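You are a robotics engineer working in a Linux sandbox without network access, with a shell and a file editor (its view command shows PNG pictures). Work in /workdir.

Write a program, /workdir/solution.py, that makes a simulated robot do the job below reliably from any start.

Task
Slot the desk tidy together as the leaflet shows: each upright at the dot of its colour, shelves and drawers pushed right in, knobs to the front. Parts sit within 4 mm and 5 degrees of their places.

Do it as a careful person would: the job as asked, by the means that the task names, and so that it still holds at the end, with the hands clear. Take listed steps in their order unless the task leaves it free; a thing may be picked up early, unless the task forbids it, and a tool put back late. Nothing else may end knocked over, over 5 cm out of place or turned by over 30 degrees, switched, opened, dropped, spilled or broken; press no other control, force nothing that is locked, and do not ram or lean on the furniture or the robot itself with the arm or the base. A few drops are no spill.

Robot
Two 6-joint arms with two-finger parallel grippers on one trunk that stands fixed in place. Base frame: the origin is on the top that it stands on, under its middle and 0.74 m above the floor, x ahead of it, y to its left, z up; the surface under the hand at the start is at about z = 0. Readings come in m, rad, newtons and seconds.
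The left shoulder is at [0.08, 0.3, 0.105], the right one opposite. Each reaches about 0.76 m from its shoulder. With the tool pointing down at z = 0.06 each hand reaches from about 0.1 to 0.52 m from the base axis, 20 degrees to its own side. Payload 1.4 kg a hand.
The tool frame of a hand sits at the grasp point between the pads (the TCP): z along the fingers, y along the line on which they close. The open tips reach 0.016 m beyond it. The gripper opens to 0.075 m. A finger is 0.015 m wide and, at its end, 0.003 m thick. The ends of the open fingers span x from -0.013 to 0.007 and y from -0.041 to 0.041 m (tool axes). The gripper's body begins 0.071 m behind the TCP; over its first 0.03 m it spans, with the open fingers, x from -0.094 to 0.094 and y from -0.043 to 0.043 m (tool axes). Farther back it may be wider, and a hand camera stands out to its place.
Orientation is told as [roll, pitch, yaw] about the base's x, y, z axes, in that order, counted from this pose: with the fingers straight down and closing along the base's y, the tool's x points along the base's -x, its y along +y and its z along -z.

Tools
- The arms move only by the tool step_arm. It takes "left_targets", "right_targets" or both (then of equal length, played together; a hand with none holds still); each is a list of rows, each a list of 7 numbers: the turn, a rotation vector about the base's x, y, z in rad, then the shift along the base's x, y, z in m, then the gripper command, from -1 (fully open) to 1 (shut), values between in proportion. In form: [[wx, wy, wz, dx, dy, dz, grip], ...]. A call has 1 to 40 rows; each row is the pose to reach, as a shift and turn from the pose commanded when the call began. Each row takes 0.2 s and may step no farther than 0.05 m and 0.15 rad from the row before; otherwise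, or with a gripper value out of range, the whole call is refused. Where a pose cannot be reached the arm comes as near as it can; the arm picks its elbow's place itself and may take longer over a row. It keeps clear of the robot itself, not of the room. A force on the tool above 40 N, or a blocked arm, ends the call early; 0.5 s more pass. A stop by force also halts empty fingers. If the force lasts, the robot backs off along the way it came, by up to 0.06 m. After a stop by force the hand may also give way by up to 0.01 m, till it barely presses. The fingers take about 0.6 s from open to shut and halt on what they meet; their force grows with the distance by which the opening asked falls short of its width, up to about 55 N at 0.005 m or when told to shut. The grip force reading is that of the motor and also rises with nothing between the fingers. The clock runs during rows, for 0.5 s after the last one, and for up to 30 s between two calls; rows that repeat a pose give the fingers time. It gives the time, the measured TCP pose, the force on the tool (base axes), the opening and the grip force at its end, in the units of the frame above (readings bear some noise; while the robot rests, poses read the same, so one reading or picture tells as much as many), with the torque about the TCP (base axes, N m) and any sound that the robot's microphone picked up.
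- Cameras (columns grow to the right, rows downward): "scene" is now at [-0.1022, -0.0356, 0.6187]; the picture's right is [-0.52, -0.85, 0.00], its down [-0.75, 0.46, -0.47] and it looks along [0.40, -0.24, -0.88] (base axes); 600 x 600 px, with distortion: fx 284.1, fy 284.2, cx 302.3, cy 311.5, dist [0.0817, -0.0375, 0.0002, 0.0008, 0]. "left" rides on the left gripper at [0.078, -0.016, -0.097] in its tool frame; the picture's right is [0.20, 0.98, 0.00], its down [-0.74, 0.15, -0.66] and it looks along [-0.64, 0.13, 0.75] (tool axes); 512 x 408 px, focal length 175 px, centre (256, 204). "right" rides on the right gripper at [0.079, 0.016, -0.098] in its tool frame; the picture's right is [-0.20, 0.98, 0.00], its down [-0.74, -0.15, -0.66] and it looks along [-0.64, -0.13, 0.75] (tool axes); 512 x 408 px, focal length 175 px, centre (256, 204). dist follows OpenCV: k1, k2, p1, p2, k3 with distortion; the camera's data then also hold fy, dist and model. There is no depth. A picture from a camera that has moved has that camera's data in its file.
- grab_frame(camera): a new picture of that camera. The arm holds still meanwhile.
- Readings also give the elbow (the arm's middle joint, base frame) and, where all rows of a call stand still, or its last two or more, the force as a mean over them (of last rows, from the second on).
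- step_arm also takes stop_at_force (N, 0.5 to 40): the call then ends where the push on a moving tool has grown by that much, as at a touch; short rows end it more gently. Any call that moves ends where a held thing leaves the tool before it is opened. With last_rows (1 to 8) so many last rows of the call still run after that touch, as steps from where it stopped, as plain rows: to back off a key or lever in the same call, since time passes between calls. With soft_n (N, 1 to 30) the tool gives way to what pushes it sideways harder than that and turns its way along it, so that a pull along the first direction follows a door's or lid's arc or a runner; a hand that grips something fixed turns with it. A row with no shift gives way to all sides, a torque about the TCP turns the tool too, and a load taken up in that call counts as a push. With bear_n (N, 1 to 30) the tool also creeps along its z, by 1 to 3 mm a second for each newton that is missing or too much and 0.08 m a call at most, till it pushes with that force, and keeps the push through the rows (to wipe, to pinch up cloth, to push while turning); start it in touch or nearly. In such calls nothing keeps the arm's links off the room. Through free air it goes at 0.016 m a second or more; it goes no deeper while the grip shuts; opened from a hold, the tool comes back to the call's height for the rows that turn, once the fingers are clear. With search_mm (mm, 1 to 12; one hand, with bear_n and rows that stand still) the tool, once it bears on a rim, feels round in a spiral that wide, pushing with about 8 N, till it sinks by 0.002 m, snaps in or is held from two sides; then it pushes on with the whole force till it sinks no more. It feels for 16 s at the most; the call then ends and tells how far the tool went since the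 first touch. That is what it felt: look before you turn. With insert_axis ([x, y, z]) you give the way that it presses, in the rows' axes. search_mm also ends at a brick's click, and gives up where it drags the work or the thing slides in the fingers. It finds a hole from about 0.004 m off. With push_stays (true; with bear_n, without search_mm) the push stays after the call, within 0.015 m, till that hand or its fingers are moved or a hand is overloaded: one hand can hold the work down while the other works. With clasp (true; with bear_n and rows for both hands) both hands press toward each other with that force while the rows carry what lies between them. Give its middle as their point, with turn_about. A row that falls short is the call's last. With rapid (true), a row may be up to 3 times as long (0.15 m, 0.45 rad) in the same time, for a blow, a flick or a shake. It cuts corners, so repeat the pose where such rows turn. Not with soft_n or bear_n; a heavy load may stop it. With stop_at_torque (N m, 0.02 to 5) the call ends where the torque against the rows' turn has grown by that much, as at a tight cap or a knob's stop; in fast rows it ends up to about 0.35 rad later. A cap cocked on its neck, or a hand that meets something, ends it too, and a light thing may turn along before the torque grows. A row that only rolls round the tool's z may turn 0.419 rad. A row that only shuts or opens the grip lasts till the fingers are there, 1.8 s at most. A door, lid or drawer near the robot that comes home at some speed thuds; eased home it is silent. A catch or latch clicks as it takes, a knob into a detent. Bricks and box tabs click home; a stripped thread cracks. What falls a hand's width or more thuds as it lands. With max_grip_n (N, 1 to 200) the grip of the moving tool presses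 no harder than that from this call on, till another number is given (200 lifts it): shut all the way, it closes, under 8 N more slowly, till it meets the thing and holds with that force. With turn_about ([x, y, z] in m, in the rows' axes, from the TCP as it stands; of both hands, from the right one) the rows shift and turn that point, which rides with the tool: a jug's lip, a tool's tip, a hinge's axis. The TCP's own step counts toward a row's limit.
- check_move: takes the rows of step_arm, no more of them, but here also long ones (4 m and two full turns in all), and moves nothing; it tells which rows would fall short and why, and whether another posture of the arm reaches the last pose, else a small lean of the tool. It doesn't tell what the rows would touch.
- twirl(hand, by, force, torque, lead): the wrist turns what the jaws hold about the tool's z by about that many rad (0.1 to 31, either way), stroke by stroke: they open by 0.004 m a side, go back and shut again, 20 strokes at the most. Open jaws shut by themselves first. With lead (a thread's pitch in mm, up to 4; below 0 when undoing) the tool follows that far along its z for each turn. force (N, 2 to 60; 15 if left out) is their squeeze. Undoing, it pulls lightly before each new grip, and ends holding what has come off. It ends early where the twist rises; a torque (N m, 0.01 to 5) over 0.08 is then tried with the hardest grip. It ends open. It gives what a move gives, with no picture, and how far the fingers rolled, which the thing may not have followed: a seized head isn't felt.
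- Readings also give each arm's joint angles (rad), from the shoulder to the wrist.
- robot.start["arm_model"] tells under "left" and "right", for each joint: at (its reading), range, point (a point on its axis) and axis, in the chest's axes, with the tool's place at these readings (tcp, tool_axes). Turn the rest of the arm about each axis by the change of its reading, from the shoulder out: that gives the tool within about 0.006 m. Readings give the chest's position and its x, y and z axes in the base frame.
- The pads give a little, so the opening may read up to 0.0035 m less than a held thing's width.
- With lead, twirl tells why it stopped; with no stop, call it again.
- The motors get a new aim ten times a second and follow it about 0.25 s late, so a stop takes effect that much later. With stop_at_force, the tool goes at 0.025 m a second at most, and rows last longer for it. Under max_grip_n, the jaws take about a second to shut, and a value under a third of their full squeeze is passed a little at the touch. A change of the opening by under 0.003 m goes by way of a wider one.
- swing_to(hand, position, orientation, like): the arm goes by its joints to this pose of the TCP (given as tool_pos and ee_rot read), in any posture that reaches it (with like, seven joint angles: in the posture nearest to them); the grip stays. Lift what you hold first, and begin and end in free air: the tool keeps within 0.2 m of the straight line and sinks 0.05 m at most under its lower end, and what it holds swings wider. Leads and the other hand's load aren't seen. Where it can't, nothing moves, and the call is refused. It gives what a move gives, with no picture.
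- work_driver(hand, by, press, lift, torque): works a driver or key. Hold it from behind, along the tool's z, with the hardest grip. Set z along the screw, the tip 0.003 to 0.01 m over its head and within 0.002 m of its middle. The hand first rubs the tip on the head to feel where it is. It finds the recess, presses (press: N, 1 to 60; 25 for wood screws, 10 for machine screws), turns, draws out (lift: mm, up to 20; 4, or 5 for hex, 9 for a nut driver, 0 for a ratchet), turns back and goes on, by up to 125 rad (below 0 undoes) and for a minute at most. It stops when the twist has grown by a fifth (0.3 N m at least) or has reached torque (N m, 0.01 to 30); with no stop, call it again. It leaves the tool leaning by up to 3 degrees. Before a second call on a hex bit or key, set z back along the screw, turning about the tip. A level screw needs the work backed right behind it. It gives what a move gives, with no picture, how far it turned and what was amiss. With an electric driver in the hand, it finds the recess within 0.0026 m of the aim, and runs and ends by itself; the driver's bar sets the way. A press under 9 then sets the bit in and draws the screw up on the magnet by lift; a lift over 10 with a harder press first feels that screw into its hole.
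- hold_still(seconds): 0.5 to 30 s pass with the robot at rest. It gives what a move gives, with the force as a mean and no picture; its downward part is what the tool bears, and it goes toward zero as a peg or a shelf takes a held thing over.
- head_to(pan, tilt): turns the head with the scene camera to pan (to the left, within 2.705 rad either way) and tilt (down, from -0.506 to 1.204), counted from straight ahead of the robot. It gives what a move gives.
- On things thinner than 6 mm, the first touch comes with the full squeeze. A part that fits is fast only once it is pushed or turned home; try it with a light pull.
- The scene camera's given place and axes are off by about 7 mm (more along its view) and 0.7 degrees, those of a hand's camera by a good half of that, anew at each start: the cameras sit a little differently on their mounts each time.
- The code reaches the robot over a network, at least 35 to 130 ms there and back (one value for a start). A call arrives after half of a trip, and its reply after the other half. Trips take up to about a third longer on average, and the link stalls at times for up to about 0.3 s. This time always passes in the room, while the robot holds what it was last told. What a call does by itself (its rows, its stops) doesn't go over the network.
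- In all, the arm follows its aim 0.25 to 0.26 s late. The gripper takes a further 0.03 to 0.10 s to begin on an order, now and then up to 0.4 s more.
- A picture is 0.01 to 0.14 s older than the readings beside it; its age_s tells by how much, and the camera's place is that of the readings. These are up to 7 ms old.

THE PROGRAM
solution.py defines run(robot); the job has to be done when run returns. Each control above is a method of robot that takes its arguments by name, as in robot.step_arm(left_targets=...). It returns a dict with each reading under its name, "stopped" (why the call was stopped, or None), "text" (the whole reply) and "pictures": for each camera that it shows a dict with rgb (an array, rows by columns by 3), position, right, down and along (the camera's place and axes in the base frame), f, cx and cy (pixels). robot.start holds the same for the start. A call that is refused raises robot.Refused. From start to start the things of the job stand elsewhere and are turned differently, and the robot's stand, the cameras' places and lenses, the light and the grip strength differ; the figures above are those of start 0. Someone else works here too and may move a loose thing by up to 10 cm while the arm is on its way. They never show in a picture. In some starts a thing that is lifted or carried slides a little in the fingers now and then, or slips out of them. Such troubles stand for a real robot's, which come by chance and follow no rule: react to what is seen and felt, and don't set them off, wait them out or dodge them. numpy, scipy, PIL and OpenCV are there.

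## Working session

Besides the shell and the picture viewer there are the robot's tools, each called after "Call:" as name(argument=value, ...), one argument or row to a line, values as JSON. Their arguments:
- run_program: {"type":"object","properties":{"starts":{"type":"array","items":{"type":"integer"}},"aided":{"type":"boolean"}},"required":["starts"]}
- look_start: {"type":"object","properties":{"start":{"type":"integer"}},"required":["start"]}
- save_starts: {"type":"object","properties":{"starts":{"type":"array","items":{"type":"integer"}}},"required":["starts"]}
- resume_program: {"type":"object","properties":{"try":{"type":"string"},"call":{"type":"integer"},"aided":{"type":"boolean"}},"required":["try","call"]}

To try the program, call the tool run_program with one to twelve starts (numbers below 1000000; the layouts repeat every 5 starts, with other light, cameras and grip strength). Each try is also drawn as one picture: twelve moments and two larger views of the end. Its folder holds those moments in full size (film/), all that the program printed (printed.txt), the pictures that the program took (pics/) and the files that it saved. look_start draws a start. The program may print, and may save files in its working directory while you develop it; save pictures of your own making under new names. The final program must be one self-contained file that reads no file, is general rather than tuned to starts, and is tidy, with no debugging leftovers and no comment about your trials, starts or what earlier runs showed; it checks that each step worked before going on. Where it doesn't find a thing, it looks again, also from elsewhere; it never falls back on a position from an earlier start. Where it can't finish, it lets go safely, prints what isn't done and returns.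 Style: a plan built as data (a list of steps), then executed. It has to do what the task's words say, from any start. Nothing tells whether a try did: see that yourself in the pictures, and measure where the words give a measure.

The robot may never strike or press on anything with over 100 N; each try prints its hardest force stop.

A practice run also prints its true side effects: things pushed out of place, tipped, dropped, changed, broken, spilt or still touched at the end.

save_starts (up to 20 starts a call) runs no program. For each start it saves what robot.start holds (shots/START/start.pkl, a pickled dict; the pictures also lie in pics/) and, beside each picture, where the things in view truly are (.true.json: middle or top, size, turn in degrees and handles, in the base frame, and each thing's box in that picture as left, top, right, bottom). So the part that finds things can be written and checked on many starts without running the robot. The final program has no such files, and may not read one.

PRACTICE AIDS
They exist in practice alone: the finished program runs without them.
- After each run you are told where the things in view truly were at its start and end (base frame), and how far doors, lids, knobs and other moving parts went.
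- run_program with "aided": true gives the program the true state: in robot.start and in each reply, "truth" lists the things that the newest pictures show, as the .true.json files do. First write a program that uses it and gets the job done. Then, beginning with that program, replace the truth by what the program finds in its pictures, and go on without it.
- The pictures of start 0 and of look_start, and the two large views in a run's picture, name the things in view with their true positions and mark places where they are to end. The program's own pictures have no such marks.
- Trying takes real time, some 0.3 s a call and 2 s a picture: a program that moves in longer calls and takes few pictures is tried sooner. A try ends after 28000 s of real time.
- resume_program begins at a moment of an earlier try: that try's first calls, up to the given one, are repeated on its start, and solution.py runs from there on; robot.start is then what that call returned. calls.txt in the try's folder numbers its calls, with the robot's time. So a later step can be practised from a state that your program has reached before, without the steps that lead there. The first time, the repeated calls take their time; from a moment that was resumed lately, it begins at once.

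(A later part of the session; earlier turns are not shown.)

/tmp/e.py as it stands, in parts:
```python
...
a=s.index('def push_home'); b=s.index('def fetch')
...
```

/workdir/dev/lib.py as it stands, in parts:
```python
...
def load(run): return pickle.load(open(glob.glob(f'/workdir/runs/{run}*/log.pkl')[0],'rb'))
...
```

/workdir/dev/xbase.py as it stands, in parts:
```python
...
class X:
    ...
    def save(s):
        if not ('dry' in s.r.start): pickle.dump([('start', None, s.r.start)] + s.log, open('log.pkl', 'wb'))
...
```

```bash
cd /workdir && python3 dev/chk.py <<'EOF'
92: desk tidy base middle [0.367, 0.075, 0.01], turned -89.0 degrees; red-dot upright middle [0.362, 0.172, 0.077], turned -89.0 degrees; yellow-dot upright middle [0.363, 0.112, 0.077], turned -89.0 degrees; green-dot upright middle [0.364, 0.039, 0.077], turned -89.0 degrees; blue-dot upright middle [0.366, -0.021, 0.077], turned -88.0 degrees; back board middle [0.412, 0.076, 0.065], turned -89.0 degrees; panda rail middle [0.392, 0.076, 0.154], turned -89.0 degrees; lemon panel middle [0.327, 0.074, 0.057], turned -89.0 degrees; small shelf board middle [0.363, 0.142, 0.061], turned -89.0 degrees; small shelf board middle [0.365, 0.009, 0.106], turned -89.0 degrees; small shelf board middle [0.365, 0.009, 0.061], turned -89.0 degrees; pink mini drawer middle [0.358, 0.142, 0.038], turned -89.0 degrees; green mini drawer middle [0.36, 0.008, 0.038], turned -89.0 degrees; purple mini drawer middle [0.359, 0.008, 0.082], turned -89.0 degrees
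93: desk tidy base middle [0.248, 0.142, 0.01], turned -4.0 degrees; red-dot upright middle [0.152, 0.147, 0.077], turned -4.0 degrees; yellow-dot upright middle [0.212, 0.142, 0.077], turned -4.0 degrees; green-dot upright middle [0.284, 0.136, 0.077], turned -5.0 degrees; blue-dot upright middle [0.344, 0.132, 0.077], turned -4.0 degrees; back board middle [0.251, 0.188, 0.065], turned -4.0 degrees; panda rail middle [0.25, 0.167, 0.154], turned -4.0 degrees; lemon panel middle [0.245, 0.103, 0.057], turned -4.0 degrees; small shelf board middle [0.181, 0.145, 0.061], turned -4.0 degrees; small shelf board middle [0.314, 0.134, 0.106], turned -4.0 degrees; pink mini drawer middle [0.181, 0.138, 0.038], turned -4.0 degrees; green mini drawer middle [0.314, 0.128, 0.038], turned -4.0 degrees; purple mini drawer middle [0.314, 0.125, 0.082], turned -4.0 degrees
94: desk tidy base middle [0.313, 0.093, 0.01], turned -1.0 degrees; red-dot upright middle [0.217, 0.091, 0.077], turned -1.0 degrees; yellow-dot upright middle [0.277, 0.09, 0.077], turned -1.0 degrees; green-dot upright middle [0.349, 0.089, 0.077], turned -1.0 degrees; blue-dot upright middle [0.409, 0.088, 0.077], turned -1.0 degrees; back board middle [0.314, 0.138, 0.065], turned -1.0 degrees; panda rail middle [0.313, 0.118, 0.154], turned -1.0 degrees; lemon panel middle [0.312, 0.053, 0.057], turned -1.0 degrees; small shelf board middle [0.246, 0.091, 0.061], turned -1.0 degrees; small shelf board middle [0.379, 0.089, 0.106], turned -1.0 degrees; purple mini drawer middle [0.38, 0.08, 0.082], turned -1.0 degrees
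151: desk tidy base middle [0.296, 0.146, 0.01], turned 0.0 degrees; red-dot upright middle [0.199, 0.144, 0.077], turned 0.0 degrees; yellow-dot upright middle [0.259, 0.144, 0.077], turned 0.0 degrees; green-dot upright middle [0.332, 0.143, 0.077], turned 0.0 degrees; blue-dot upright middle [0.392, 0.143, 0.077], turned 0.0 degrees; back board middle [0.296, 0.192, 0.065], turned 0.0 degrees; panda rail middle [0.296, 0.171, 0.154], turned 0.0 degrees; lemon panel middle [0.296, 0.106, 0.057], turned 0.0 degrees; small shelf board middle [0.229, 0.144, 0.061], turned 0.0 degrees; small shelf board middle [0.362, 0.143, 0.106], turned 0.0 degrees; pink mini drawer middle [0.229, 0.139, 0.038], turned 0.0 degrees; green mini drawer middle [0.363, 0.137, 0.038], turned 1.0 degrees; purple mini drawer middle [0.363, 0.136, 0.082], turned 0.0 degrees
200: desk tidy base middle [0.323, -0.371, 0.01], turned -173.0 degrees; red-dot upright middle [0.418, -0.356, 0.077], turned -173.0 degrees; yellow-dot upright middle [0.359, -0.364, 0.077], turned -173.0 degrees; green-dot upright middle [0.287, -0.373, 0.077], turned -173.0 degrees; blue-dot upright middle [0.227, -0.381, 0.077], turned -172.0 degrees; back board middle [0.329, -0.417, 0.065], turned -173.0 degrees; panda rail middle [0.326, -0.396, 0.154], turned -173.0 degrees; lemon panel middle [0.318, -0.332, 0.057], turned -173.0 degrees; small shelf board middle [0.256, -0.378, 0.106], turned -173.0 degrees; small shelf board middle [0.257, -0.377, 0.061], turned -173.0 degrees; small shelf board middle [0.389, -0.361, 0.061], turned -173.0 degrees; pink mini drawer middle [0.388, -0.354, 0.038], turned -173.0 degrees; green mini drawer middle [0.255, -0.371, 0.038], turned -172.0 degrees; purple mini drawer middle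 [0.256, -0.371, 0.082], turned -174.0 degrees
97: desk tidy base middle [0.372, 0.074, 0.01], turned -90.0 degrees; red-dot upright middle [0.369, 0.171, 0.077], turned -90.0 degrees; yellow-dot upright middle [0.369, 0.111, 0.077], turned -90.0 degrees; green-dot upright middle [0.369, 0.038, 0.077], turned -90.0 degrees; blue-dot upright middle [0.369, -0.022, 0.077], turned -90.0 degrees; back board middle [0.417, 0.074, 0.065], turned -90.0 degrees; panda rail middle [0.397, 0.074, 0.154], turned -90.0 degrees; lemon panel middle [0.332, 0.074, 0.057], turned -90.0 degrees; small shelf board middle [0.369, 0.141, 0.061], turned -90.0 degrees; small shelf board middle [0.369, 0.007, 0.106], turned -90.0 degrees; small shelf board middle [0.369, 0.008, 0.061], turned -90.0 degrees; pink mini drawer middle [0.364, 0.14, 0.038], turned -90.0 degrees; green mini drawer middle [0.364, 0.007, 0.038], turned -90.0 degrees; purple mini drawer middle [0.363, 0.007, 0.082], turned -89.0 degrees
98: desk tidy base middle [0.256, 0.169, 0.01], turned -2.0 degrees; red-dot upright middle [0.16, 0.17, 0.077], turned -2.0 degrees; yellow-dot upright middle [0.22, 0.168, 0.077], turned -2.0 degrees; green-dot upright middle [0.293, 0.165, 0.077], turned -2.0 degrees; blue-dot upright middle [0.353, 0.163, 0.077], turned -2.0 degrees; back board middle [0.258, 0.215, 0.065], turned -2.0 degrees; panda rail middle [0.257, 0.195, 0.154], turned -2.0 degrees; lemon panel middle [0.255, 0.13, 0.057], turned -2.0 degrees; small shelf board middle [0.189, 0.169, 0.061], turned -2.0 degrees; small shelf board middle [0.322, 0.164, 0.106], turned -2.0 degrees; pink mini drawer middle [0.19, 0.164, 0.038], turned -2.0 degrees; green mini drawer middle [0.323, 0.159, 0.038], turned -2.0 degrees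; purple mini drawer middle [0.323, 0.158, 0.082], turned -2.0 degrees
99: desk tidy base middle [0.307, 0.091, 0.01], turned 1.0 degrees; red-dot upright middle [0.211, 0.086, 0.077], turned 1.0 degrees; yellow-dot upright middle [0.27, 0.087, 0.077], turned 1.0 degrees; green-dot upright middle [0.343, 0.088, 0.077], turned 1.0 degrees; blue-dot upright middle [0.403, 0.089, 0.077], turned 1.0 degrees; back board middle [0.306, 0.136, 0.065], turned 1.0 degrees; panda rail middle [0.306, 0.116, 0.154], turned 1.0 degrees; lemon panel middle [0.307, 0.051, 0.057], turned 1.0 degrees; small shelf board middle [0.24, 0.087, 0.061], turned 1.0 degrees; small shelf board middle [0.373, 0.088, 0.106], turned 1.0 degrees; pink mini drawer middle [0.241, 0.08, 0.038], turned 1.0 degrees; green mini drawer middle [0.374, 0.082, 0.038], turned 1.0 degrees; purple mini drawer middle [0.374, 0.081, 0.082], turned 1.0 degrees
205: desk tidy base middle [0.32, -0.37, 0.01], turned -172.0 degrees; red-dot upright middle [0.415, -0.354, 0.077], turned -172.0 degrees; yellow-dot upright middle [0.356, -0.363, 0.077], turned -172.0 degrees; green-dot upright middle [0.284, -0.372, 0.077], turned -172.0 degrees; blue-dot upright middle [0.224, -0.381, 0.077], turned -172.0 degrees; back board middle [0.326, -0.416, 0.065], turned -172.0 degrees; panda rail middle [0.323, -0.395, 0.154], turned -172.0 degrees; lemon panel middle [0.315, -0.331, 0.057], turned -172.0 degrees; small shelf board middle [0.254, -0.378, 0.106], turned -172.0 degrees; small shelf board middle [0.254, -0.377, 0.061], turned -172.0 degrees; small shelf board middle [0.386, -0.359, 0.061], turned -172.0 degrees; pink mini drawer middle [0.386, -0.354, 0.038], turned -172.0 degrees; green mini drawer middle [0.253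, -0.369, 0.038], turned -173.0 degrees; purple mini drawer middle [0.253, -0.368, 0.082], turned -173.0 degrees
161: desk tidy base middle [0.299, 0.148, 0.01], turned 1.0 degrees; red-dot upright middle [0.203, 0.142, 0.077], turned 1.0 degrees; yellow-dot upright middle [0.263, 0.144, 0.077], turned 1.0 degrees; green-dot upright middle [0.336, 0.145, 0.077], turned 1.0 degrees; blue-dot upright middle [0.396, 0.147, 0.077], turned 2.0 degrees; back board middle [0.298, 0.193, 0.065], turned 1.0 degrees; panda rail middle [0.299, 0.173, 0.154], turned 1.0 degrees; lemon panel middle [0.301, 0.108, 0.057], turned 1.0 degrees; small shelf board middle [0.366, 0.146, 0.106], turned 1.0 degrees; small shelf board middle [0.233, 0.143, 0.061], turned 1.0 degrees; purple mini drawer middle [0.367, 0.14, 0.082], turned 2.0 degrees
210: desk tidy base middle [0.325, -0.373, 0.01], turned -172.0 degrees; red-dot upright middle [0.42, -0.357, 0.077], turned -172.0 degrees; yellow-dot upright middle [0.361, -0.366, 0.077], turned -172.0 degrees; green-dot upright middle [0.288, -0.375, 0.077], turned -173.0 degrees; blue-dot upright middle [0.229, -0.383, 0.077], turned -172.0 degrees; back board middle [0.331, -0.419, 0.065], turned -172.0 degrees; panda rail middle [0.328, -0.398, 0.154], turned -172.0 degrees; lemon panel middle [0.32, -0.334, 0.057], turned -173.0 degrees; small shelf board middle [0.259, -0.38, 0.106], turned -172.0 degrees; small shelf board middle [0.259, -0.38, 0.061], turned -172.0 degrees; small shelf board middle [0.391, -0.362, 0.061], turned -172.0 degrees; pink mini drawer middle [0.39, -0.355, 0.038], turned -173.0 degrees; green mini drawer middle [0.257, -0.375, 0.038], turned -171.0 degrees; purple mini drawer middle [0.258, -0.374, 0.082], turned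 -173.0 degrees
EOF
python3 - <<'EOF'
import glob
from PIL import Image, ImageDraw
o=Image.new('RGB',(1800,1200))
for k,s in enumerate((93,94,151,98,99,161)):
    ps=sorted((p for p in glob.glob(f'/workdir/runs/034_start{s}/pics/*.png') if 'scene' not in p),key=lambda p:int(p.split('/')[-1].split('_')[0]))
    im=Image.open(ps[-1]).convert('RGB').rotate(180).crop((136,100,376,340)).resize((600,600),Image.BICUBIC)
    ImageDraw.Draw(im).text((5,5),str(s),fill='yellow'); o.paste(im,(600*(k%3),600*(k//3)))
o.save('/workdir/v/a.png')
EOF
```

```text
13 [(np.float64(1.6), 'pink mini drawer', [-0.7, 1.4, 0.5], 0.0), (np.float64(1.2), 'small shelf board', [-0.6, -0.4, 1.0], 0.0), (np.float64(0.9), 'small shelf board', [-0.6, 0.4, 0.5], 0.0)]
12 [(np.float64(2.9), 'purple mini drawer', [0.6, -2.8, 0.5], 0.0), (np.float64(1.1), 'small shelf board', [-0.5, 0.8, 0.5], 0.0), (np.float64(1.0), 'small shelf board', [-0.1, 0.2, 1.0], 0.0)]
10 [(np.float64(3.1), 'purple mini drawer', [0.7, -3.0, 0.5], 0.0), (np.float64(1.1), 'small shelf board', [-0.4, 0.0, 1.0], 0.0), (np.float64(0.8), 'yellow-dot upright', [0.6, -0.6, 0.0], 0.0)]
12 [(np.float64(1.8), 'pink mini drawer', [-0.5, 1.7, 0.5], 0.0), (np.float64(1.2), 'small shelf board', [-0.5, 0.3, 1.0], 0.0), (np.float64(1.0), 'small shelf board', [-0.5, 0.7, 0.5], 0.0)]
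13 [(np.float64(1.8), 'small shelf board', [0.8, 1.2, 1.0], 0.0), (np.float64(1.7), 'small shelf board', [-0.2, 1.7, 0.5], 0.0), (np.float64(1.1), 'green mini drawer', [0.9, 0.2, 0.5], 1.0)]
13 [(np.float64(1.2), 'pink mini drawer', [0.5, 1.0, 0.5], 0.0), (np.float64(1.2), 'green mini drawer', [0.5, 1.0, 0.5], 0.0), (np.float64(1.1), 'small shelf board', [0.5, -0.0, 1.0], 0.0)]
12 [(np.float64(1.8), 'pink mini drawer', [0.7, 1.6, 0.5], 0.0), (np.float64(1.7), 'green mini drawer', [0.8, 1.4, 0.5], 0.0), (np.float64(1.1), 'small shelf board', [-0.4, 0.4, 1.0], 0.0)]
12 [(np.float64(2.1), 'purple mini drawer', [0.3, -2.0, 0.5], 0.0), (np.float64(1.5), 'small shelf board', [-0.6, -1.0, 1.0], 0.0), (np.float64(1.2), 'green mini drawer', [0.4, -1.0, 0.5], 0.0)]
13 [(np.float64(2.7), 'pink mini drawer', [-1.1, 2.4, 0.5], 0.0), (np.float64(2.5), 'purple mini drawer', [-0.4, -2.4, 0.5], -1.0), (np.float64(2.0), 'small shelf board', [-0.0, 1.7, 1.0], 0.0)]
10 [(np.float64(1.6), 'purple mini drawer', [1.3, -0.8, 0.5], 1.0), (np.float64(1.3), 'small shelf board', [0.4, -0.7, 1.0], 0.0), (np.float64(1.2), 'lemon panel', [1.0, -0.7, 0.0], 0.0)]
13 [(np.float64(2.2), 'green mini drawer', [1.1, 1.8, 0.5], 1.0), (np.float64(1.4), 'small shelf board', [-0.2, 1.0, 1.0], 0.0), (np.float64(1.2), 'small shelf board', [-0.2, 1.0, 0.5], 0.0)]
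```

View /workdir/v/a.png

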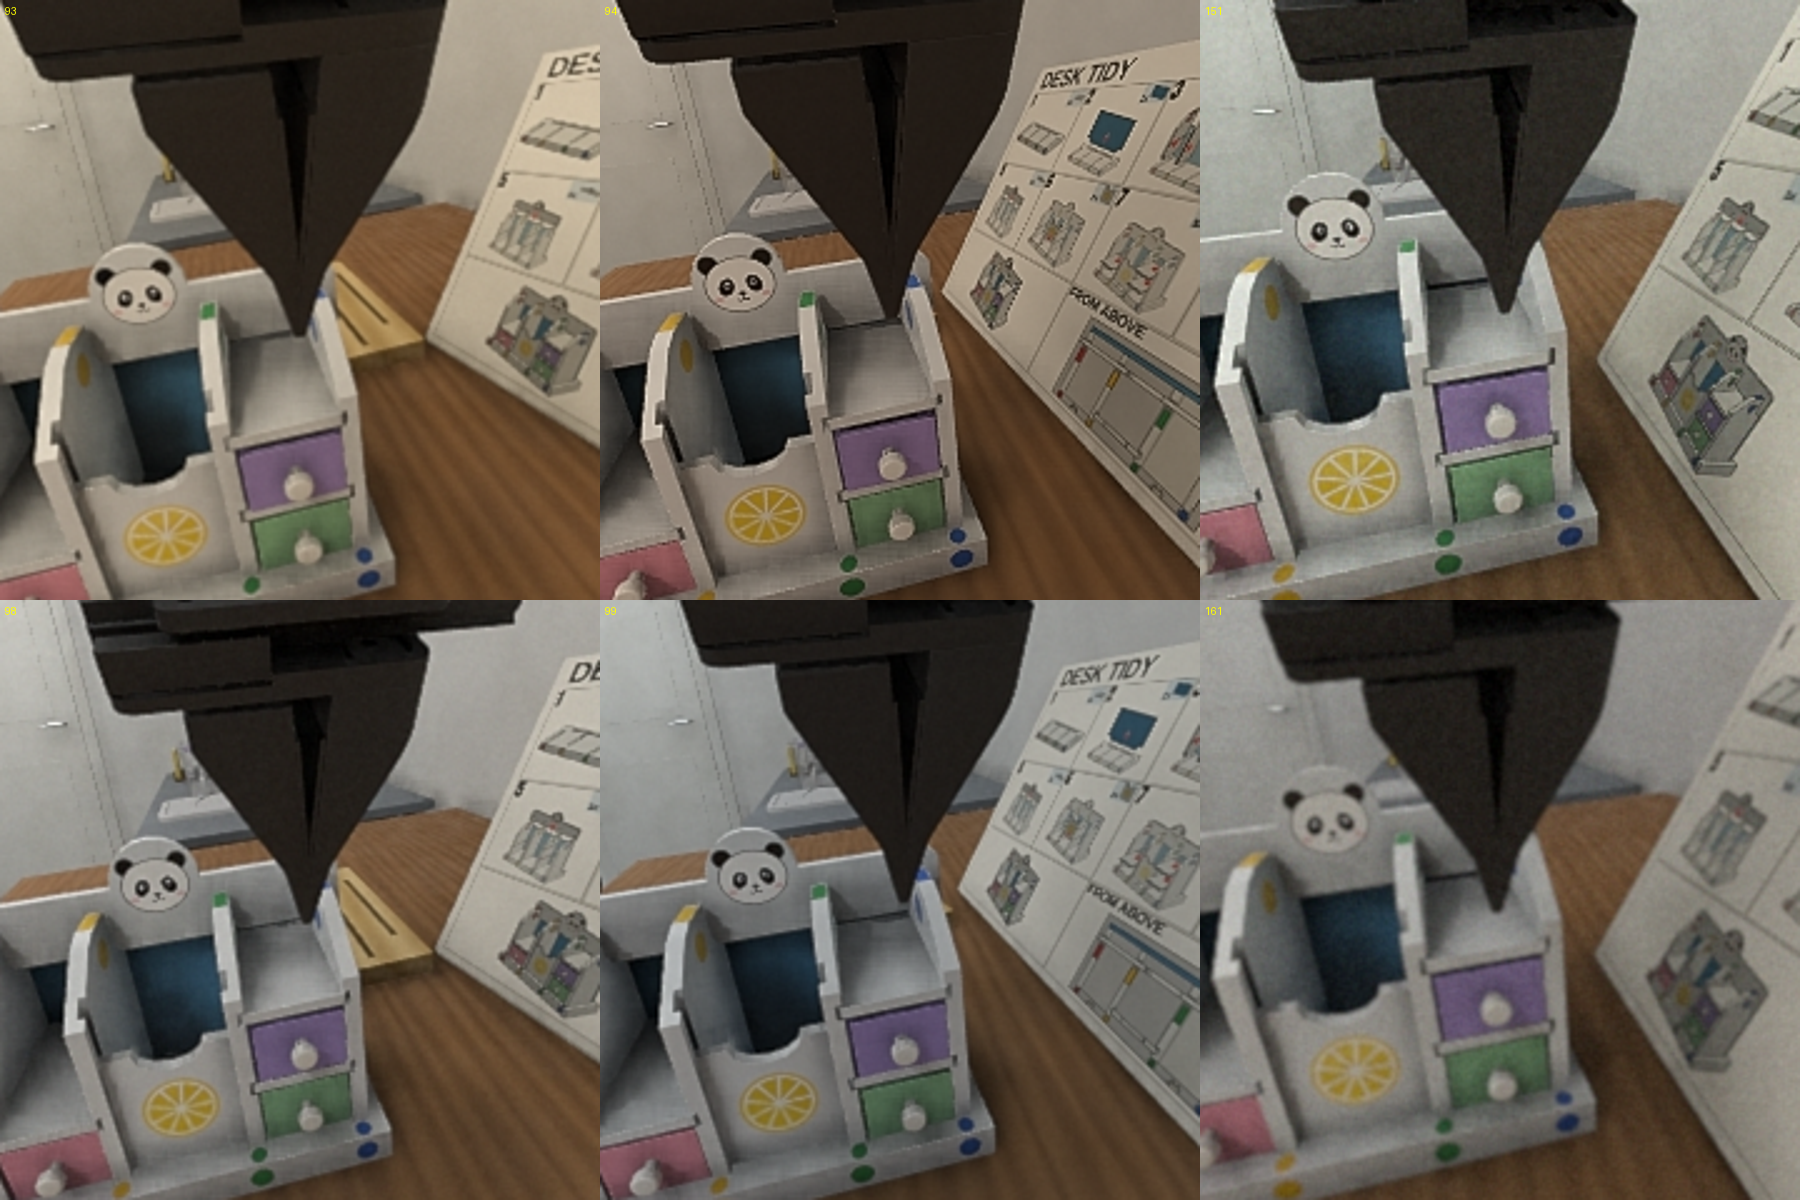

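```bash
cd /workdir && cat > dev/q2.py <<'EOF'
"""depth of the drawers in the hand pictures of the last part of a clean run"""
STUB=1
exec(open('/workdir/dev/lib.py').read())
debug=lambda *a: None; keep=lambda *a: None
import json
run='/workdir/runs/'+sys.argv[1]
ts=[float(l.split()[1]) for l in open(run+'/calls.txt') if 'grab_frame' in l]
ps=sorted((p for p in glob.glob(run+'/pics/*.png') if not p.split('/')[-1].startswith('000')),key=lambda p:int(p.split('/')[-1].split('_')[0]))
for t,p in list(zip(ts,ps))[-int(sys.argv[2]):]:
    d=json.load(open(p[:-3]+'json')); print(t,p.split('/')[-1],[round(x*1000) for x in d['position']],[round(x,2) for x in d['along']])
EOF
for s in 93 94 99 205; do echo == $s; python3 dev/q2.py 034_start$s 17; done; sed -n '/^def picture/,$p' dev/lib.py; ls runs | tail -32 | tr '\n' ' '
```

```text
== 93
1497.2 811_right.png [298, -132, 122] [0.1, 0.96, -0.27]
1500.4 813_right.png [298, -120, 126] [0.09, 0.96, -0.28]
1504.7 818_right.png [296, -118, 122] [0.11, 0.96, -0.26]
1522.6 828_right.png [281, -41, 140] [0.21, 0.92, -0.35]
1531.8 833_right.png [277, -66, 225] [0.21, 0.82, -0.54]
1544.4 836_right.png [278, -98, 66] [0.21, 0.96, 0.2]
1561.1 846_right.png [283, -56, 69] [0.22, 0.95, 0.22]
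1570.8 850_right.png [209, -97, 274] [0.53, 0.79, -0.3]
1589.6 854_right.png [152, -27, 241] [0.2, 0.82, -0.53]
1593.6 856_right.png [277, -76, 204] [0.21, 0.93, -0.31]
1598.5 858_right.png [280, -82, 246] [0.22, 0.93, -0.3]
1604.1 860_right.png [149, -39, 218] [0.22, 0.82, -0.53]
1609.9 862_right.png [278, -48, 222] [0.21, 0.82, -0.54]
1615.9 864_right.png [277, -90, 220] [0.22, 0.93, -0.3]
1636.8 869_left.png [251, 346, 150] [0.06, -0.98, -0.18]
1647.9 875_left.png [243, 326, 151] [0.08, -0.98, -0.19]
1669.2 880_right.png [285, -82, 249] [0.21, 0.93, -0.31]
== 94
1844.5 992_right.png [358, -92, 145] [0.14, 0.91, -0.38]
1853.9 997_right.png [360, -168, 222] [0.14, 0.94, -0.31]
1864.0 1000_right.png [357, -150, 65] [0.16, 0.97, 0.2]
1877.5 1008_right.png [360, -106, 73] [0.15, 0.96, 0.22]
1885.9 1012_right.png [288, -149, 275] [0.47, 0.83, -0.31]
1904.5 1017_right.png [229, -84, 241] [0.14, 0.82, -0.55]
1908.3 1019_right.png [360, -126, 201] [0.15, 0.94, -0.3]
1913.6 1021_right.png [355, -132, 244] [0.16, 0.94, -0.3]
1918.3 1023_right.png [227, -102, 215] [0.16, 0.83, -0.54]
1922.2 1025_right.png [358, -138, 182] [0.15, 0.94, -0.29]
1925.3 1027_right.png [356, -143, 217] [0.16, 0.94, -0.3]
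1932.3 1029_right.png [359, -125, 64] [0.16, 0.97, 0.2]
1941.9 1036_right.png [361, -107, 67] [0.15, 0.97, 0.21]
1953.6 1040_right.png [319, -75, 225] [0.43, 0.73, -0.54]
1975.6 1045_left.png [298, 302, 103] [0.12, -0.98, 0.17]
1984.5 1050_left.png [294, 280, 104] [0.14, -0.97, 0.18]
2005.7 1057_right.png [362, -135, 246] [0.15, 0.94, -0.31]
== 99
1586.3 857_right.png [382, -185, 122] [0.02, 0.96, -0.26]
1587.7 859_right.png [378, -173, 122] [0.01, 0.96, -0.26]
1591.8 864_right.png [381, -169, 121] [0.01, 0.97, -0.26]
1612.8 877_right.png [361, -96, 144] [0.09, 0.93, -0.37]
1621.7 882_right.png [360, -167, 220] [0.11, 0.95, -0.31]
1629.9 885_right.png [359, -151, 66] [0.12, 0.97, 0.21]
1646.1 896_right.png [362, -107, 66] [0.12, 0.97, 0.22]
1654.2 900_right.png [290, -151, 272] [0.44, 0.85, -0.31]
1671.7 903_right.png [226, -91, 238] [0.12, 0.83, -0.54]
1675.5 905_right.png [358, -127, 201] [0.11, 0.95, -0.31]
1678.7 907_right.png [359, -131, 243] [0.12, 0.95, -0.29]
1683.2 909_right.png [227, -102, 216] [0.13, 0.83, -0.54]
1687.0 911_right.png [358, -140, 180] [0.11, 0.95, -0.3]
1690.0 913_right.png [358, -141, 220] [0.13, 0.95, -0.3]
1709.4 917_left.png [287, 298, 103] [0.15, -0.97, 0.17]
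1720.2 923_left.png [282, 278, 104] [0.17, -0.97, 0.18]
1742.1 930_right.png [362, -131, 244] [0.12, 0.95, -0.3]
== 205
1792.0 989_right.png [250, -200, 167] [-0.04, -0.84, -0.54]
1802.4 994_right.png [223, -130, 141] [0.05, -0.9, -0.44]
1806.5 999_right.png [222, -135, 148] [0.06, -0.89, -0.45]
1836.1 1015_right.png [254, -198, 165] [-0.05, -0.85, -0.53]
1845.1 1020_right.png [172, -186, 222] [0.48, -0.67, -0.56]
1864.3 1024_left.png [331, -167, 84] [-0.71, -0.69, 0.1]
1879.9 1032_left.png [335, -223, 85] [-0.71, -0.69, 0.14]
1899.2 1039_right.png [102, -238, 227] [0.79, -0.51, -0.33]
1914.2 1042_right.png [343, -193, 235] [0.21, -0.8, -0.55]
1918.8 1044_right.png [209, -207, 238] [0.24, -0.81, -0.54]
1921.3 1046_right.png [212, -218, 244] [0.23, -0.8, -0.55]
1926.0 1048_right.png [384, -177, 214] [-0.05, -0.84, -0.54]
1931.0 1050_right.png [248, -164, 142] [-0.02, -0.95, -0.31]
1936.5 1052_right.png [250, -201, 219] [-0.05, -0.84, -0.54]
1950.5 1056_right.png [202, -505, 104] [0.87, 0.48, 0.12]
1958.8 1061_right.png [199, -490, 104] [0.88, 0.46, 0.15]
1969.6 1065_right.png [176, -240, 249] [0.49, -0.68, -0.54]
def picture(path):
    p=json.load(open(path[:-4]+'.json')); p['rgb']=cv2.imread(path)[...,::-1].copy(); return p
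def bench(n):
    b=Bench(FakeRobot); set_layout(b,n); return b
031_start126 031_start135 031_start150 031_start155 031_start160 031_start180 031_start77 031_start78 031_start79 032_start136 032_start146 032_start185 032_start190 032_start195 032_start82 032_start83 032_start84 032_start87 032_start88 032_start89 033_start146 034_start151 034_start161 034_start200 034_start205 034_start210 034_start92 034_start93 034_start94 034_start97 034_start98 034_start99 
```

```bash
cd /workdir && for r in runs/031_*; do echo "== $r"; f=$(ls $r/debug.txt $r/printed.txt 2>/dev/null | head -1); grep -E "seen purple|pushed purple|pushed back|STEP 1[456]|seen shelf" $f | sed -n '/STEP 14/,$p' | cut -c1-150; done 2>&1 | head -130
```

```text
== runs/031_start126
1624.4 STEP 14 push in the purple drawer 
1680.6 seen purple drawer believed -28.8 [(0.81, -27.8), (0.81, -28.5), (0.8, -26.9), (0.78, -29.4)]
1701.2 pushed purple drawer -27.8 -0.8 [-2.9 -1.7 -0.4]
1710.9 seen purple drawer believed 0.0 [(0.72, 1.2), (0.72, -0.4), (0.45, -4.8), (0.22, -17.0)]
1720.2 STEP 15 check the shelves and drawers 
1730.4 seen shelf 1 believed 0.0 [(0.8, 0.0), (0.77, -0.5), (0.77, -0.9), (0.36, -38.5)]
1734.3 seen shelf 3 believed 0.0 [(0.88, 1.2), (0.59, -54.6), (0.59, -2.3), (0.39, -6.9)]
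1737.4 seen shelf 2 believed 0.0 [(0.85, 2.4), (0.33, -42.3), (0.33, -4.4), (0.32, -43.9)]
1753.6 seen purple drawer believed 0.0 [(0.79, -0.5), (0.78, -1.3), (0.45, -6.8), (0.35, -9.3)]
1753.6 STEP 16 press the back board upright 
1780.3 pushed back board -4.0 0.2 [-1.8 -0.5 -1.1]
1799.9 seen shelf 2 believed 0.0 [(0.64, 0.2), (0.64, -2.2), (0.3, -8.7), (0.3, -79.1)]
== runs/031_start135
1452.3 STEP 14 push in the purple drawer 
1544.7 seen purple drawer believed -32.0 [(0.8, -31.0), (0.79, -31.3), (0.77, -30.6), (0.27, -36.0)]
1578.6 pushed purple drawer -31.0 1.4 [-2.   5.3 -0.8]
1597.8 seen purple drawer believed 0.0 [(0.75, 1.3), (0.46, -2.3), (0.28, -38.8), (0.27, -38.7)]
1605.7 STEP 15 check the shelves and drawers 
1613.0 seen shelf 3 believed -0.9 [(0.8, 2.1), (0.43, -0.1), (0.35, -37.7), (0.16, -33.6)]
1620.1 seen shelf 2 believed -0.7 [(0.79, 2.3), (0.55, -38.4), (0.54, -38.9), (0.5, -2.1)]
1625.0 seen shelf 1 believed 0.0 [(0.82, 3.9), (0.2, -3.5), (0.19, -25.8), (0.18, -26.9)]
1645.4 seen purple drawer believed 0.0 [(0.77, 1.9), (0.53, -2.6), (0.31, -6.7), (0.27, -46.0)]
1645.4 STEP 16 press the back board upright 
1670.8 pushed back board -4.0 0.5 [ 0.4  0.4 -1.3]
1682.4 seen shelf 1 believed 0.0 [(0.83, 0.8), (0.6, -2.2), (0.43, -48.2), (0.22, -6.4)]
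== runs/031_start150
1765.7 STEP 14 push in the purple drawer 
1856.3 seen purple drawer believed -31.4 [(0.85, -29.5), (0.84, -29.9), (0.83, -30.6), (0.21, -51.9)]
1892.6 pushed purple drawer -29.5 1.7 [-1.1  4.2  0. ]
1914.0 seen purple drawer believed 0.0 [(0.79, 1.8), (0.48, -2.2), (0.29, -36.2), (0.27, -36.1)]
1922.0 STEP 15 check the shelves and drawers 
1929.2 seen shelf 3 believed -0.9 [(0.86, 2.1), (0.7, 0.7), (0.37, -36.7), (0.16, -31.0)]
1933.8 seen shelf 2 believed -1.6 [(0.82, 1.8), (0.54, -38.1), (0.48, -5.0), (0.42, -6.0)]
1936.6 seen shelf 1 believed 0.0 [(0.87, 3.5), (0.47, -1.6), (0.38, -52.6), (0.15, -41.1)]
1981.4 seen purple drawer believed 0.0 [(0.68, 0.7), (0.45, -5.4), (0.28, -43.9), (0.24, -30.2)]
1981.4 STEP 16 press the back board upright 
1998.1 pushed back board -4.0 0.9 [-0.5 -3.4  0.7]
2009.4 seen shelf 1 believed 0.0 [(0.88, 0.4), (0.58, -2.2), (0.43, -44.9), (0.24, -47.1)]
== runs/031_start155
1715.2 STEP 14 push in the purple drawer 
1864.8 seen purple drawer believed -38.9 [(0.77, -37.9), (0.73, -38.4), (0.73, -38.9), (0.62, -36.8)]
1902.4 pushed purple drawer -37.9 2.7 [-1.7  4.7 -0.1]
1911.1 seen purple drawer believed 0.0 [(0.73, -3.0), (0.52, 4.4), (0.4, -10.2), (0.38, -12.1)]
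1924.5 STEP 15 check the shelves and drawers 
1932.0 seen shelf 3 believed 0.0 [(0.81, 2.3), (0.57, -0.1), (0.37, -36.5), (0.12, -30.6)]
1938.7 seen shelf 2 believed 0.0 [(0.53, -39.6), (0.5, -0.6), (0.24, -24.0), (0.23, -32.3)]
1943.8 seen shelf 2 believed -39.6 [(0.65, -43.8), (0.38, -36.9), (0.37, -35.8), (0.33, -47.4)]
1949.6 seen shelf 2 believed -43.8 [(0.64, -1.4), (0.61, 1.6), (0.53, -68.6), (0.52, -66.9)]
1956.7 seen shelf 1 believed 0.0 [(0.8, 4.1), (0.36, -57.0), (0.24, -3.3), (0.18, -26.5)]
1974.2 seen purple drawer believed -3.0 [(0.65, 2.4), (0.39, -3.3), (0.31, -6.1), (0.23, -46.7)]
1974.2 STEP 16 press the back board upright 
2002.4 pushed back board -4.0 -1.2 [-0.3  0.9 -2.1]
2013.9 seen shelf 1 believed 0.0 [(0.82, 2.7), (0.42, -47.3), (0.42, -1.7), (0.16, -21.3)]
2038.9 pushed back board -4.0 -0.1 [-0.9 -0.6 -1.5]
2050.9 seen shelf 1 believed 0.0 [(0.73, 1.2), (0.43, -48.9), (0.43, -48.2), (0.38, -3.1)]
== runs/031_start160
1449.0 STEP 14 push in the purple drawer 
1621.3 seen purple drawer believed -41.0 [(0.66, -38.7), (0.64, -39.5), (0.61, -40.3), (0.32, -0.3)]
1663.3 pushed purple drawer -38.7 2.6 [-0.4  3.6  0.3]
1672.4 seen purple drawer believed 0.0 [(0.78, -1.2), (0.76, 0.5), (0.5, -10.4), (0.48, -12.0)]
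1686.0 STEP 15 check the shelves and drawers 
1693.2 seen shelf 3 believed -1.5 [(0.63, 1.6), (0.33, -35.4), (0.26, -2.3), (0.13, -10.3)]
1700.2 seen shelf 2 believed -1.0 [(0.63, 1.8), (0.51, -38.0), (0.51, -37.5), (0.3, -2.8)]
1704.9 seen shelf 1 believed -0.7 [(0.54, -6.6), (0.54, -7.3), (0.25, -29.1), (0.24, 0.1)]
1734.6 seen shelf 1 believed 0.0 [(0.7, 0.3), (0.66, -0.7), (0.45, -47.9), (0.44, -47.1)]
1754.4 seen purple drawer believed -1.2 [(0.61, 0.1), (0.4, -5.8), (0.39, -5.2), (0.22, -45.3)]
1754.4 STEP 16 press the back board upright 
1777.2 pushed back board -4.0 0.9 [-0.2 -2.6 -0.2]
1789.9 seen shelf 1 believed 0.0 [(0.76, 0.3), (0.35, -3.7), (0.26, -46.3), (0.16, -22.3)]
== runs/031_start180
1353.2 STEP 14 push in the purple drawer 
1456.1 seen purple drawer believed -42.1 [(0.68, -44.2), (0.66, -42.0), (0.65, -41.4), (0.62, -45.3)]
1498.4 pushed purple drawer -44.2 2.4 [-2.6  5.1 -0.4]
1520.3 seen purple drawer believed 0.0 [(0.68, 2.1), (0.46, -2.6), (0.29, -39.2), (0.28, -38.8)]
1528.1 STEP 15 check the shelves and drawers 
1535.3 seen shelf 3 believed -0.5 [(0.84, 1.3), (0.72, -0.2), (0.35, -37.4), (0.25, -36.6)]
1542.8 seen shelf 2 believed -0.0 [(0.84, 1.6), (0.57, -39.2), (0.41, -3.0), (0.39, -9.2)]
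1548.2 seen shelf 1 believed -2.0 [(0.74, 3.8), (0.46, -1.5), (0.37, -55.1), (0.2, -25.4)]
1641.6 seen purple drawer believed 0.0 [(0.67, 1.7), (0.44, -3.1), (0.28, -42.1), (0.28, -42.3)]
1641.6 STEP 16 press the back board upright 
1662.6 pushed back board -4.0 0.6 [ 0.4  1.3 -1.9]
1673.8 seen shelf 1 believed 0.0 [(0.78, 1.5), (0.43, -46.9), (0.41, -2.7), (0.18, -22.4)]
== runs/031_start77
1486.0 STEP 14 push in the purple drawer 
1573.0 seen purple drawer believed -39.7 [(0.59, -38.6), (0.57, -39.0), (0.57, -38.1), (0.41, -36.2)]
1600.5 pushed purple drawer -38.6 -0.1 [-1.6  1.4 -0.2]
1611.6 seen purple drawer believed 0.0 [(0.75, 1.1), (0.44, -3.1), (0.2, -38.3), (0.2, -38.2)]
1624.0 STEP 15 check the shelves and drawers 
1631.2 seen shelf 1 believed -0.3 [(0.62, 0.9), (0.36, -2.0), (0.36, -38.3), (0.19, -23.2)]
1651.6 seen shelf 3 believed -1.0 [(0.68, 1.3), (0.48, -38.1), (0.34, -3.2), (0.32, -34.0)]
1673.2 seen shelf 2 believed -2.5 [(0.68, 2.8), (0.4, -77.6), (0.31, -3.8), (0.21, -8.4)]
1692.0 seen purple drawer believed 0.0 [(0.77, 0.8), (0.49, -5.5), (0.49, -5.8), (0.24, -45.4)]
1692.0 STEP 16 press the back board upright 
1711.1 pushed back board -4.0 -0.9 [4.9 0.6 0.5]
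1723.1 seen shelf 2 believed 0.0 [(0.57, 0.5), (0.41, -78.0), (0.4, -3.9), (0.36, -5.7)]
== runs/031_start78
1616.8 STEP 14 push in the purple drawer 
1674.0 seen purple drawer believed -29.3 [(0.67, -28.9), (0.67, -28.0), (0.66, -29.9), (0.52, -25.5)]
1701.5 pushed purple drawer -28.9 -1.3 [-1.9 -1.9  0.1]
1710.2 seen purple drawer believed 0.0 [(0.67, -1.0), (0.61, 0.4), (0.41, -5.3), (0.19, -17.6)]
1719.9 STEP 15 check the shelves and drawers 
1730.2 seen shelf 1 believed -0.7 [(0.68, -0.2), (0.6, 1.0), (0.41, -1.7), (0.34, -39.8)]
1736.2 seen shelf 3 believed 0.0 [(0.85, -1.3), (0.83, 0.6), (0.52, -58.0), (0.51, -57.1)]
1741.5 seen shelf 2 believed -0.2 [(0.79, 2.0), (0.29, -7.4), (0.27, -5.2), (0.25, -80.6)]
1759.1 seen purple drawer believed -1.0 [(0.78, -1.3), (0.75, -0.3), (0.41, -7.5), (0.27, -10.7)]
1759.1 STEP 16 press the back board upright 
1790.1 pushed back board -4.0 -3.2 [-2.   2.5 -1.4]
1811.7 seen shelf 2 believed 0.0 [(0.59, 0.3), (0.59, -1.8), (0.33, -6.3), (0.3, -81.3)]
== runs/031_start79
1509.0 STEP 14 push in the purple drawer 
1570.1 seen purple drawer believed -30.2 [(0.77, -27.7), (0.76, -28.4), (0.74, -29.2), (0.66, -27.7)]
1608.8 pushed purple drawer -27.7 -1.6 [-1.4  1.7  0.3]
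1632.8 seen purple drawer believed 0.0 [(0.75, 0.2), (0.63, -2.8), (0.28, -36.4), (0.28, -36.2)]
1645.0 STEP 15 check the shelves and drawers 
1653.5 seen shelf 1 believed -0.7 [(0.76, 1.8), (0.6, -0.3), (0.36, -38.2), (0.24, -5.8)]
1671.6 seen shelf 2 believed 0.0 [(0.82, 1.8), (0.61, -38.3), (0.46, -2.9), (0.44, -33.3)]
1674.5 seen shelf 3 believed 0.0 [(0.79, 2.2), (0.44, -3.1), (0.21, -6.4), (0.16, -31.9)]
1722.3 seen purple drawer believed 0.0 [(0.71, -0.5), (0.56, -4.8), (0.5, -4.5), (0.28, -45.8)]
1722.3 STEP 16 press the back board upright 
1756.9 pushed back board -4.0 0.9 [-0.4  1.8 -2. ]
1776.7 seen shelf 3 believed 0.0 [(0.81, 0.8), (0.46, -2.6), (0.33, -57.7), (0.2, -7.7)]
```

```bash
cd /workdir && python3 dev/q2.py 034_start205 62 | head -47 | cut -c1-70; echo; python3 dev/q2.py 034_start205 200 | awk '$1>820 && $1<1130' | cut -c1-70
```

```text
1405.1 741_right.png [77, -671, 118] [0.68, -0.61, -0.42]
1412.5 747_right.png [77, -674, 103] [0.68, -0.6, -0.41]
1426.3 750_right.png [215, -120, 105] [0.1, -0.87, -0.49]
1431.5 755_right.png [218, -116, 80] [0.08, -0.95, -0.3]
1435.6 760_right.png [220, -120, 79] [0.07, -0.95, -0.29]
1458.9 774_right.png [248, -174, 98] [-0.03, -0.92, -0.39]
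1467.2 780_right.png [245, -152, 177] [-0.04, -0.84, -0.55]
1489.5 785_left.png [328, -156, 36] [-0.71, -0.7, 0.11]
1505.1 793_left.png [335, -223, 45] [-0.71, -0.69, 0.12]
1511.9 797_left.png [210, -157, 114] [0.23, -0.97, -0.04]
1523.1 800_scene.png [-102, -34, 618] [0.4, -0.24, -0.89]
1535.3 804_right.png [310, -683, 136] [0.92, -0.13, -0.37]
1537.2 806_right.png [301, -681, 108] [0.91, -0.11, -0.41]
1546.8 814_right.png [304, -684, 99] [0.9, -0.1, -0.43]
1562.4 817_right.png [215, -118, 143] [0.11, -0.89, -0.45]
1567.0 822_right.png [209, -120, 131] [0.14, -0.92, -0.37]
1571.7 827_right.png [208, -123, 127] [0.14, -0.93, -0.34]
1579.4 834_right.png [209, -120, 131] [0.14, -0.92, -0.37]
1583.9 839_right.png [210, -124, 126] [0.13, -0.93, -0.34]
1591.1 846_right.png [210, -122, 130] [0.13, -0.92, -0.37]
1595.7 851_right.png [214, -122, 129] [0.13, -0.93, -0.35]
1602.7 858_right.png [212, -120, 132] [0.13, -0.91, -0.39]
1607.4 864_right.png [212, -121, 126] [0.14, -0.93, -0.35]
1614.8 871_right.png [212, -119, 133] [0.14, -0.91, -0.39]
1619.7 876_right.png [212, -120, 129] [0.15, -0.92, -0.35]
1627.2 883_right.png [210, -119, 136] [0.14, -0.91, -0.39]
1631.7 888_right.png [212, -122, 129] [0.14, -0.93, -0.35]
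1639.0 895_right.png [209, -121, 130] [0.14, -0.92, -0.36]
1643.7 900_right.png [212, -122, 129] [0.13, -0.93, -0.35]
1651.2 907_right.png [210, -120, 133] [0.14, -0.91, -0.38]
1656.0 912_right.png [213, -122, 127] [0.13, -0.93, -0.35]
1675.0 917_right.png [293, -685, 81] [0.95, -0.08, -0.31]
1685.9 926_right.png [294, -689, 95] [0.96, -0.09, -0.25]
1696.1 930_scene.png [-102, -34, 618] [0.4, -0.24, -0.89]
1707.5 934_right.png [292, -688, 101] [0.99, -0.09, -0.1]
1709.3 936_right.png [289, -691, 74] [0.99, -0.09, -0.09]
1718.8 944_right.png [287, -691, 55] [0.99, -0.09, -0.09]
1724.5 946_right.png [217, -600, 53] [0.85, -0.53, -0.03]
1732.4 952_right.png [218, -599, 65] [0.85, -0.53, -0.0]
1740.2 955_right.png [246, -616, 162] [0.69, -0.46, -0.56]
1742.0 957_right.png [248, -612, 132] [0.69, -0.46, -0.57]
1750.4 964_right.png [249, -613, 123] [0.7, -0.46, -0.55]
1763.1 967_right.png [225, -121, 150] [0.07, -0.89, -0.45]
1764.5 969_right.png [221, -128, 148] [0.06, -0.89, -0.45]
1768.7 974_right.png [223, -135, 149] [0.06, -0.89, -0.45]
1792.0 989_right.png [250, -200, 167] [-0.04, -0.84, -0.54]
1802.4 994_right.png [223, -130, 141] [0.05, -0.9, -0.44]

834.8 465_right.png [380, -164, 138] [-0.05, -0.84, -0.55]
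841.2 470_right.png [381, -147, 202] [-0.06, -0.83, -0.55]
848.9 473_right.png [305, -126, 45] [0.46, -0.87, 0.18]
863.1 481_right.png [315, -185, 46] [0.44, -0.88, 0.2]
872.0 486_right.png [273, -239, 241] [0.67, -0.49, -0.56]
879.3 488_scene.png [-102, -34, 618] [0.4, -0.24, -0.89]
891.9 492_left.png [145, -40, 169] [0.52, 0.41, -0.75]
893.9 494_left.png [136, -40, 146] [0.53, 0.35, -0.77]
900.5 500_left.png [134, -40, 152] [0.54, 0.35, -0.77]
915.0 506_scene.png [-102, -34, 618] [0.4, -0.24, -0.89]
916.3 507_scene.png [-102, -34, 618] [0.4, -0.24, -0.89]
924.9 509_right.png [190, -108, 277] [0.65, 0.5, -0.57]
941.7 512_left.png [179, 71, 285] [0.53, -0.79, -0.31]
957.7 515_right.png [124, -109, 282] [0.89, 0.33, -0.33]
969.4 518_scene.png [-102, -34, 618] [0.4, -0.24, -0.89]
980.3 521_right.png [114, -54, 176] [0.64, 0.11, -0.76]
982.0 523_right.png [106, -54, 153] [0.65, 0.1, -0.76]
991.5 532_right.png [100, -56, 156] [0.64, 0.11, -0.76]
997.7 534_right.png [237, -115, 132] [-0.02, -0.86, -0.52]
999.3 536_right.png [242, -122, 121] [-0.05, -0.89, -0.44]
1002.6 540_right.png [244, -126, 122] [-0.05, -0.9, -0.44]
1023.7 554_right.png [251, -184, 140] [-0.06, -0.84, -0.53]
1030.1 559_right.png [250, -166, 200] [-0.06, -0.83, -0.55]
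1052.5 565_left.png [333, -173, 60] [-0.72, -0.69, 0.1]
1068.2 573_left.png [340, -232, 66] [-0.72, -0.69, 0.12]
1076.7 578_left.png [208, -137, 166] [0.23, -0.97, -0.05]
1088.0 581_scene.png [-102, -34, 618] [0.4, -0.24, -0.89]
1101.1 585_left.png [100, 41, 177] [0.53, 0.33, -0.78]
1102.7 587_left.png [99, 39, 144] [0.54, 0.36, -0.76]
1109.2 593_left.png [99, 40, 153] [0.54, 0.35, -0.77]
1115.5 595_left.png [172, -121, 150] [0.54, 0.36, -0.76]
1123.3 601_left.png [173, -120, 145] [0.53, 0.35, -0.77]
```

```bash
cd /workdir && python3 - <<'EOF'
from PIL import Image, ImageDraw
fs=[(205,'500_left'),(205,'523_right'),(205,'814_right'),(205,'817_right'),(205,'827_right'),(205,'912_right'),(205,'926_right'),(205,'974_right')]
o=Image.new('RGB',(1800,900))
for k,(s,f) in enumerate(fs):
    im=Image.open(f'/workdir/runs/034_start{s}/pics/{f}.png').convert('RGB').rotate(180).crop((146,130,366,350)).resize((450,450),Image.BICUBIC)
    ImageDraw.Draw(im).text((5,5),f,fill='yellow'); o.paste(im,(450*(k%4),450*(k//4)))
o.save('/workdir/v/a.png')
EOF
awk '$2>1567 && $2<1592' runs/034_start205/calls.txt | tr '\n' ';'
```

```text
773 1568.4 s step_arm;774 1569.6 s step_arm;775 1570.7 s step_arm;776 1571.7 s step_arm;777 1571.7 s grab_frame;778 1573.0 s step_arm;779 1574.5 s step_arm;780 1575.9 s step_arm;781 1577.0 s step_arm;782 1578.2 s step_arm;783 1579.4 s step_arm;784 1579.4 s grab_frame;785 1580.8 s step_arm;786 1582.0 s step_arm;787 1582.9 s step_arm;788 1583.9 s step_arm;789 1583.9 s grab_frame;790 1585.1 s step_arm;791 1586.7 s step_arm;792 1587.8 s step_arm;793 1589.0 s step_arm;794 1589.9 s step_arm;795 1591.1 s step_arm;796 1591.1 s grab_frame;
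```

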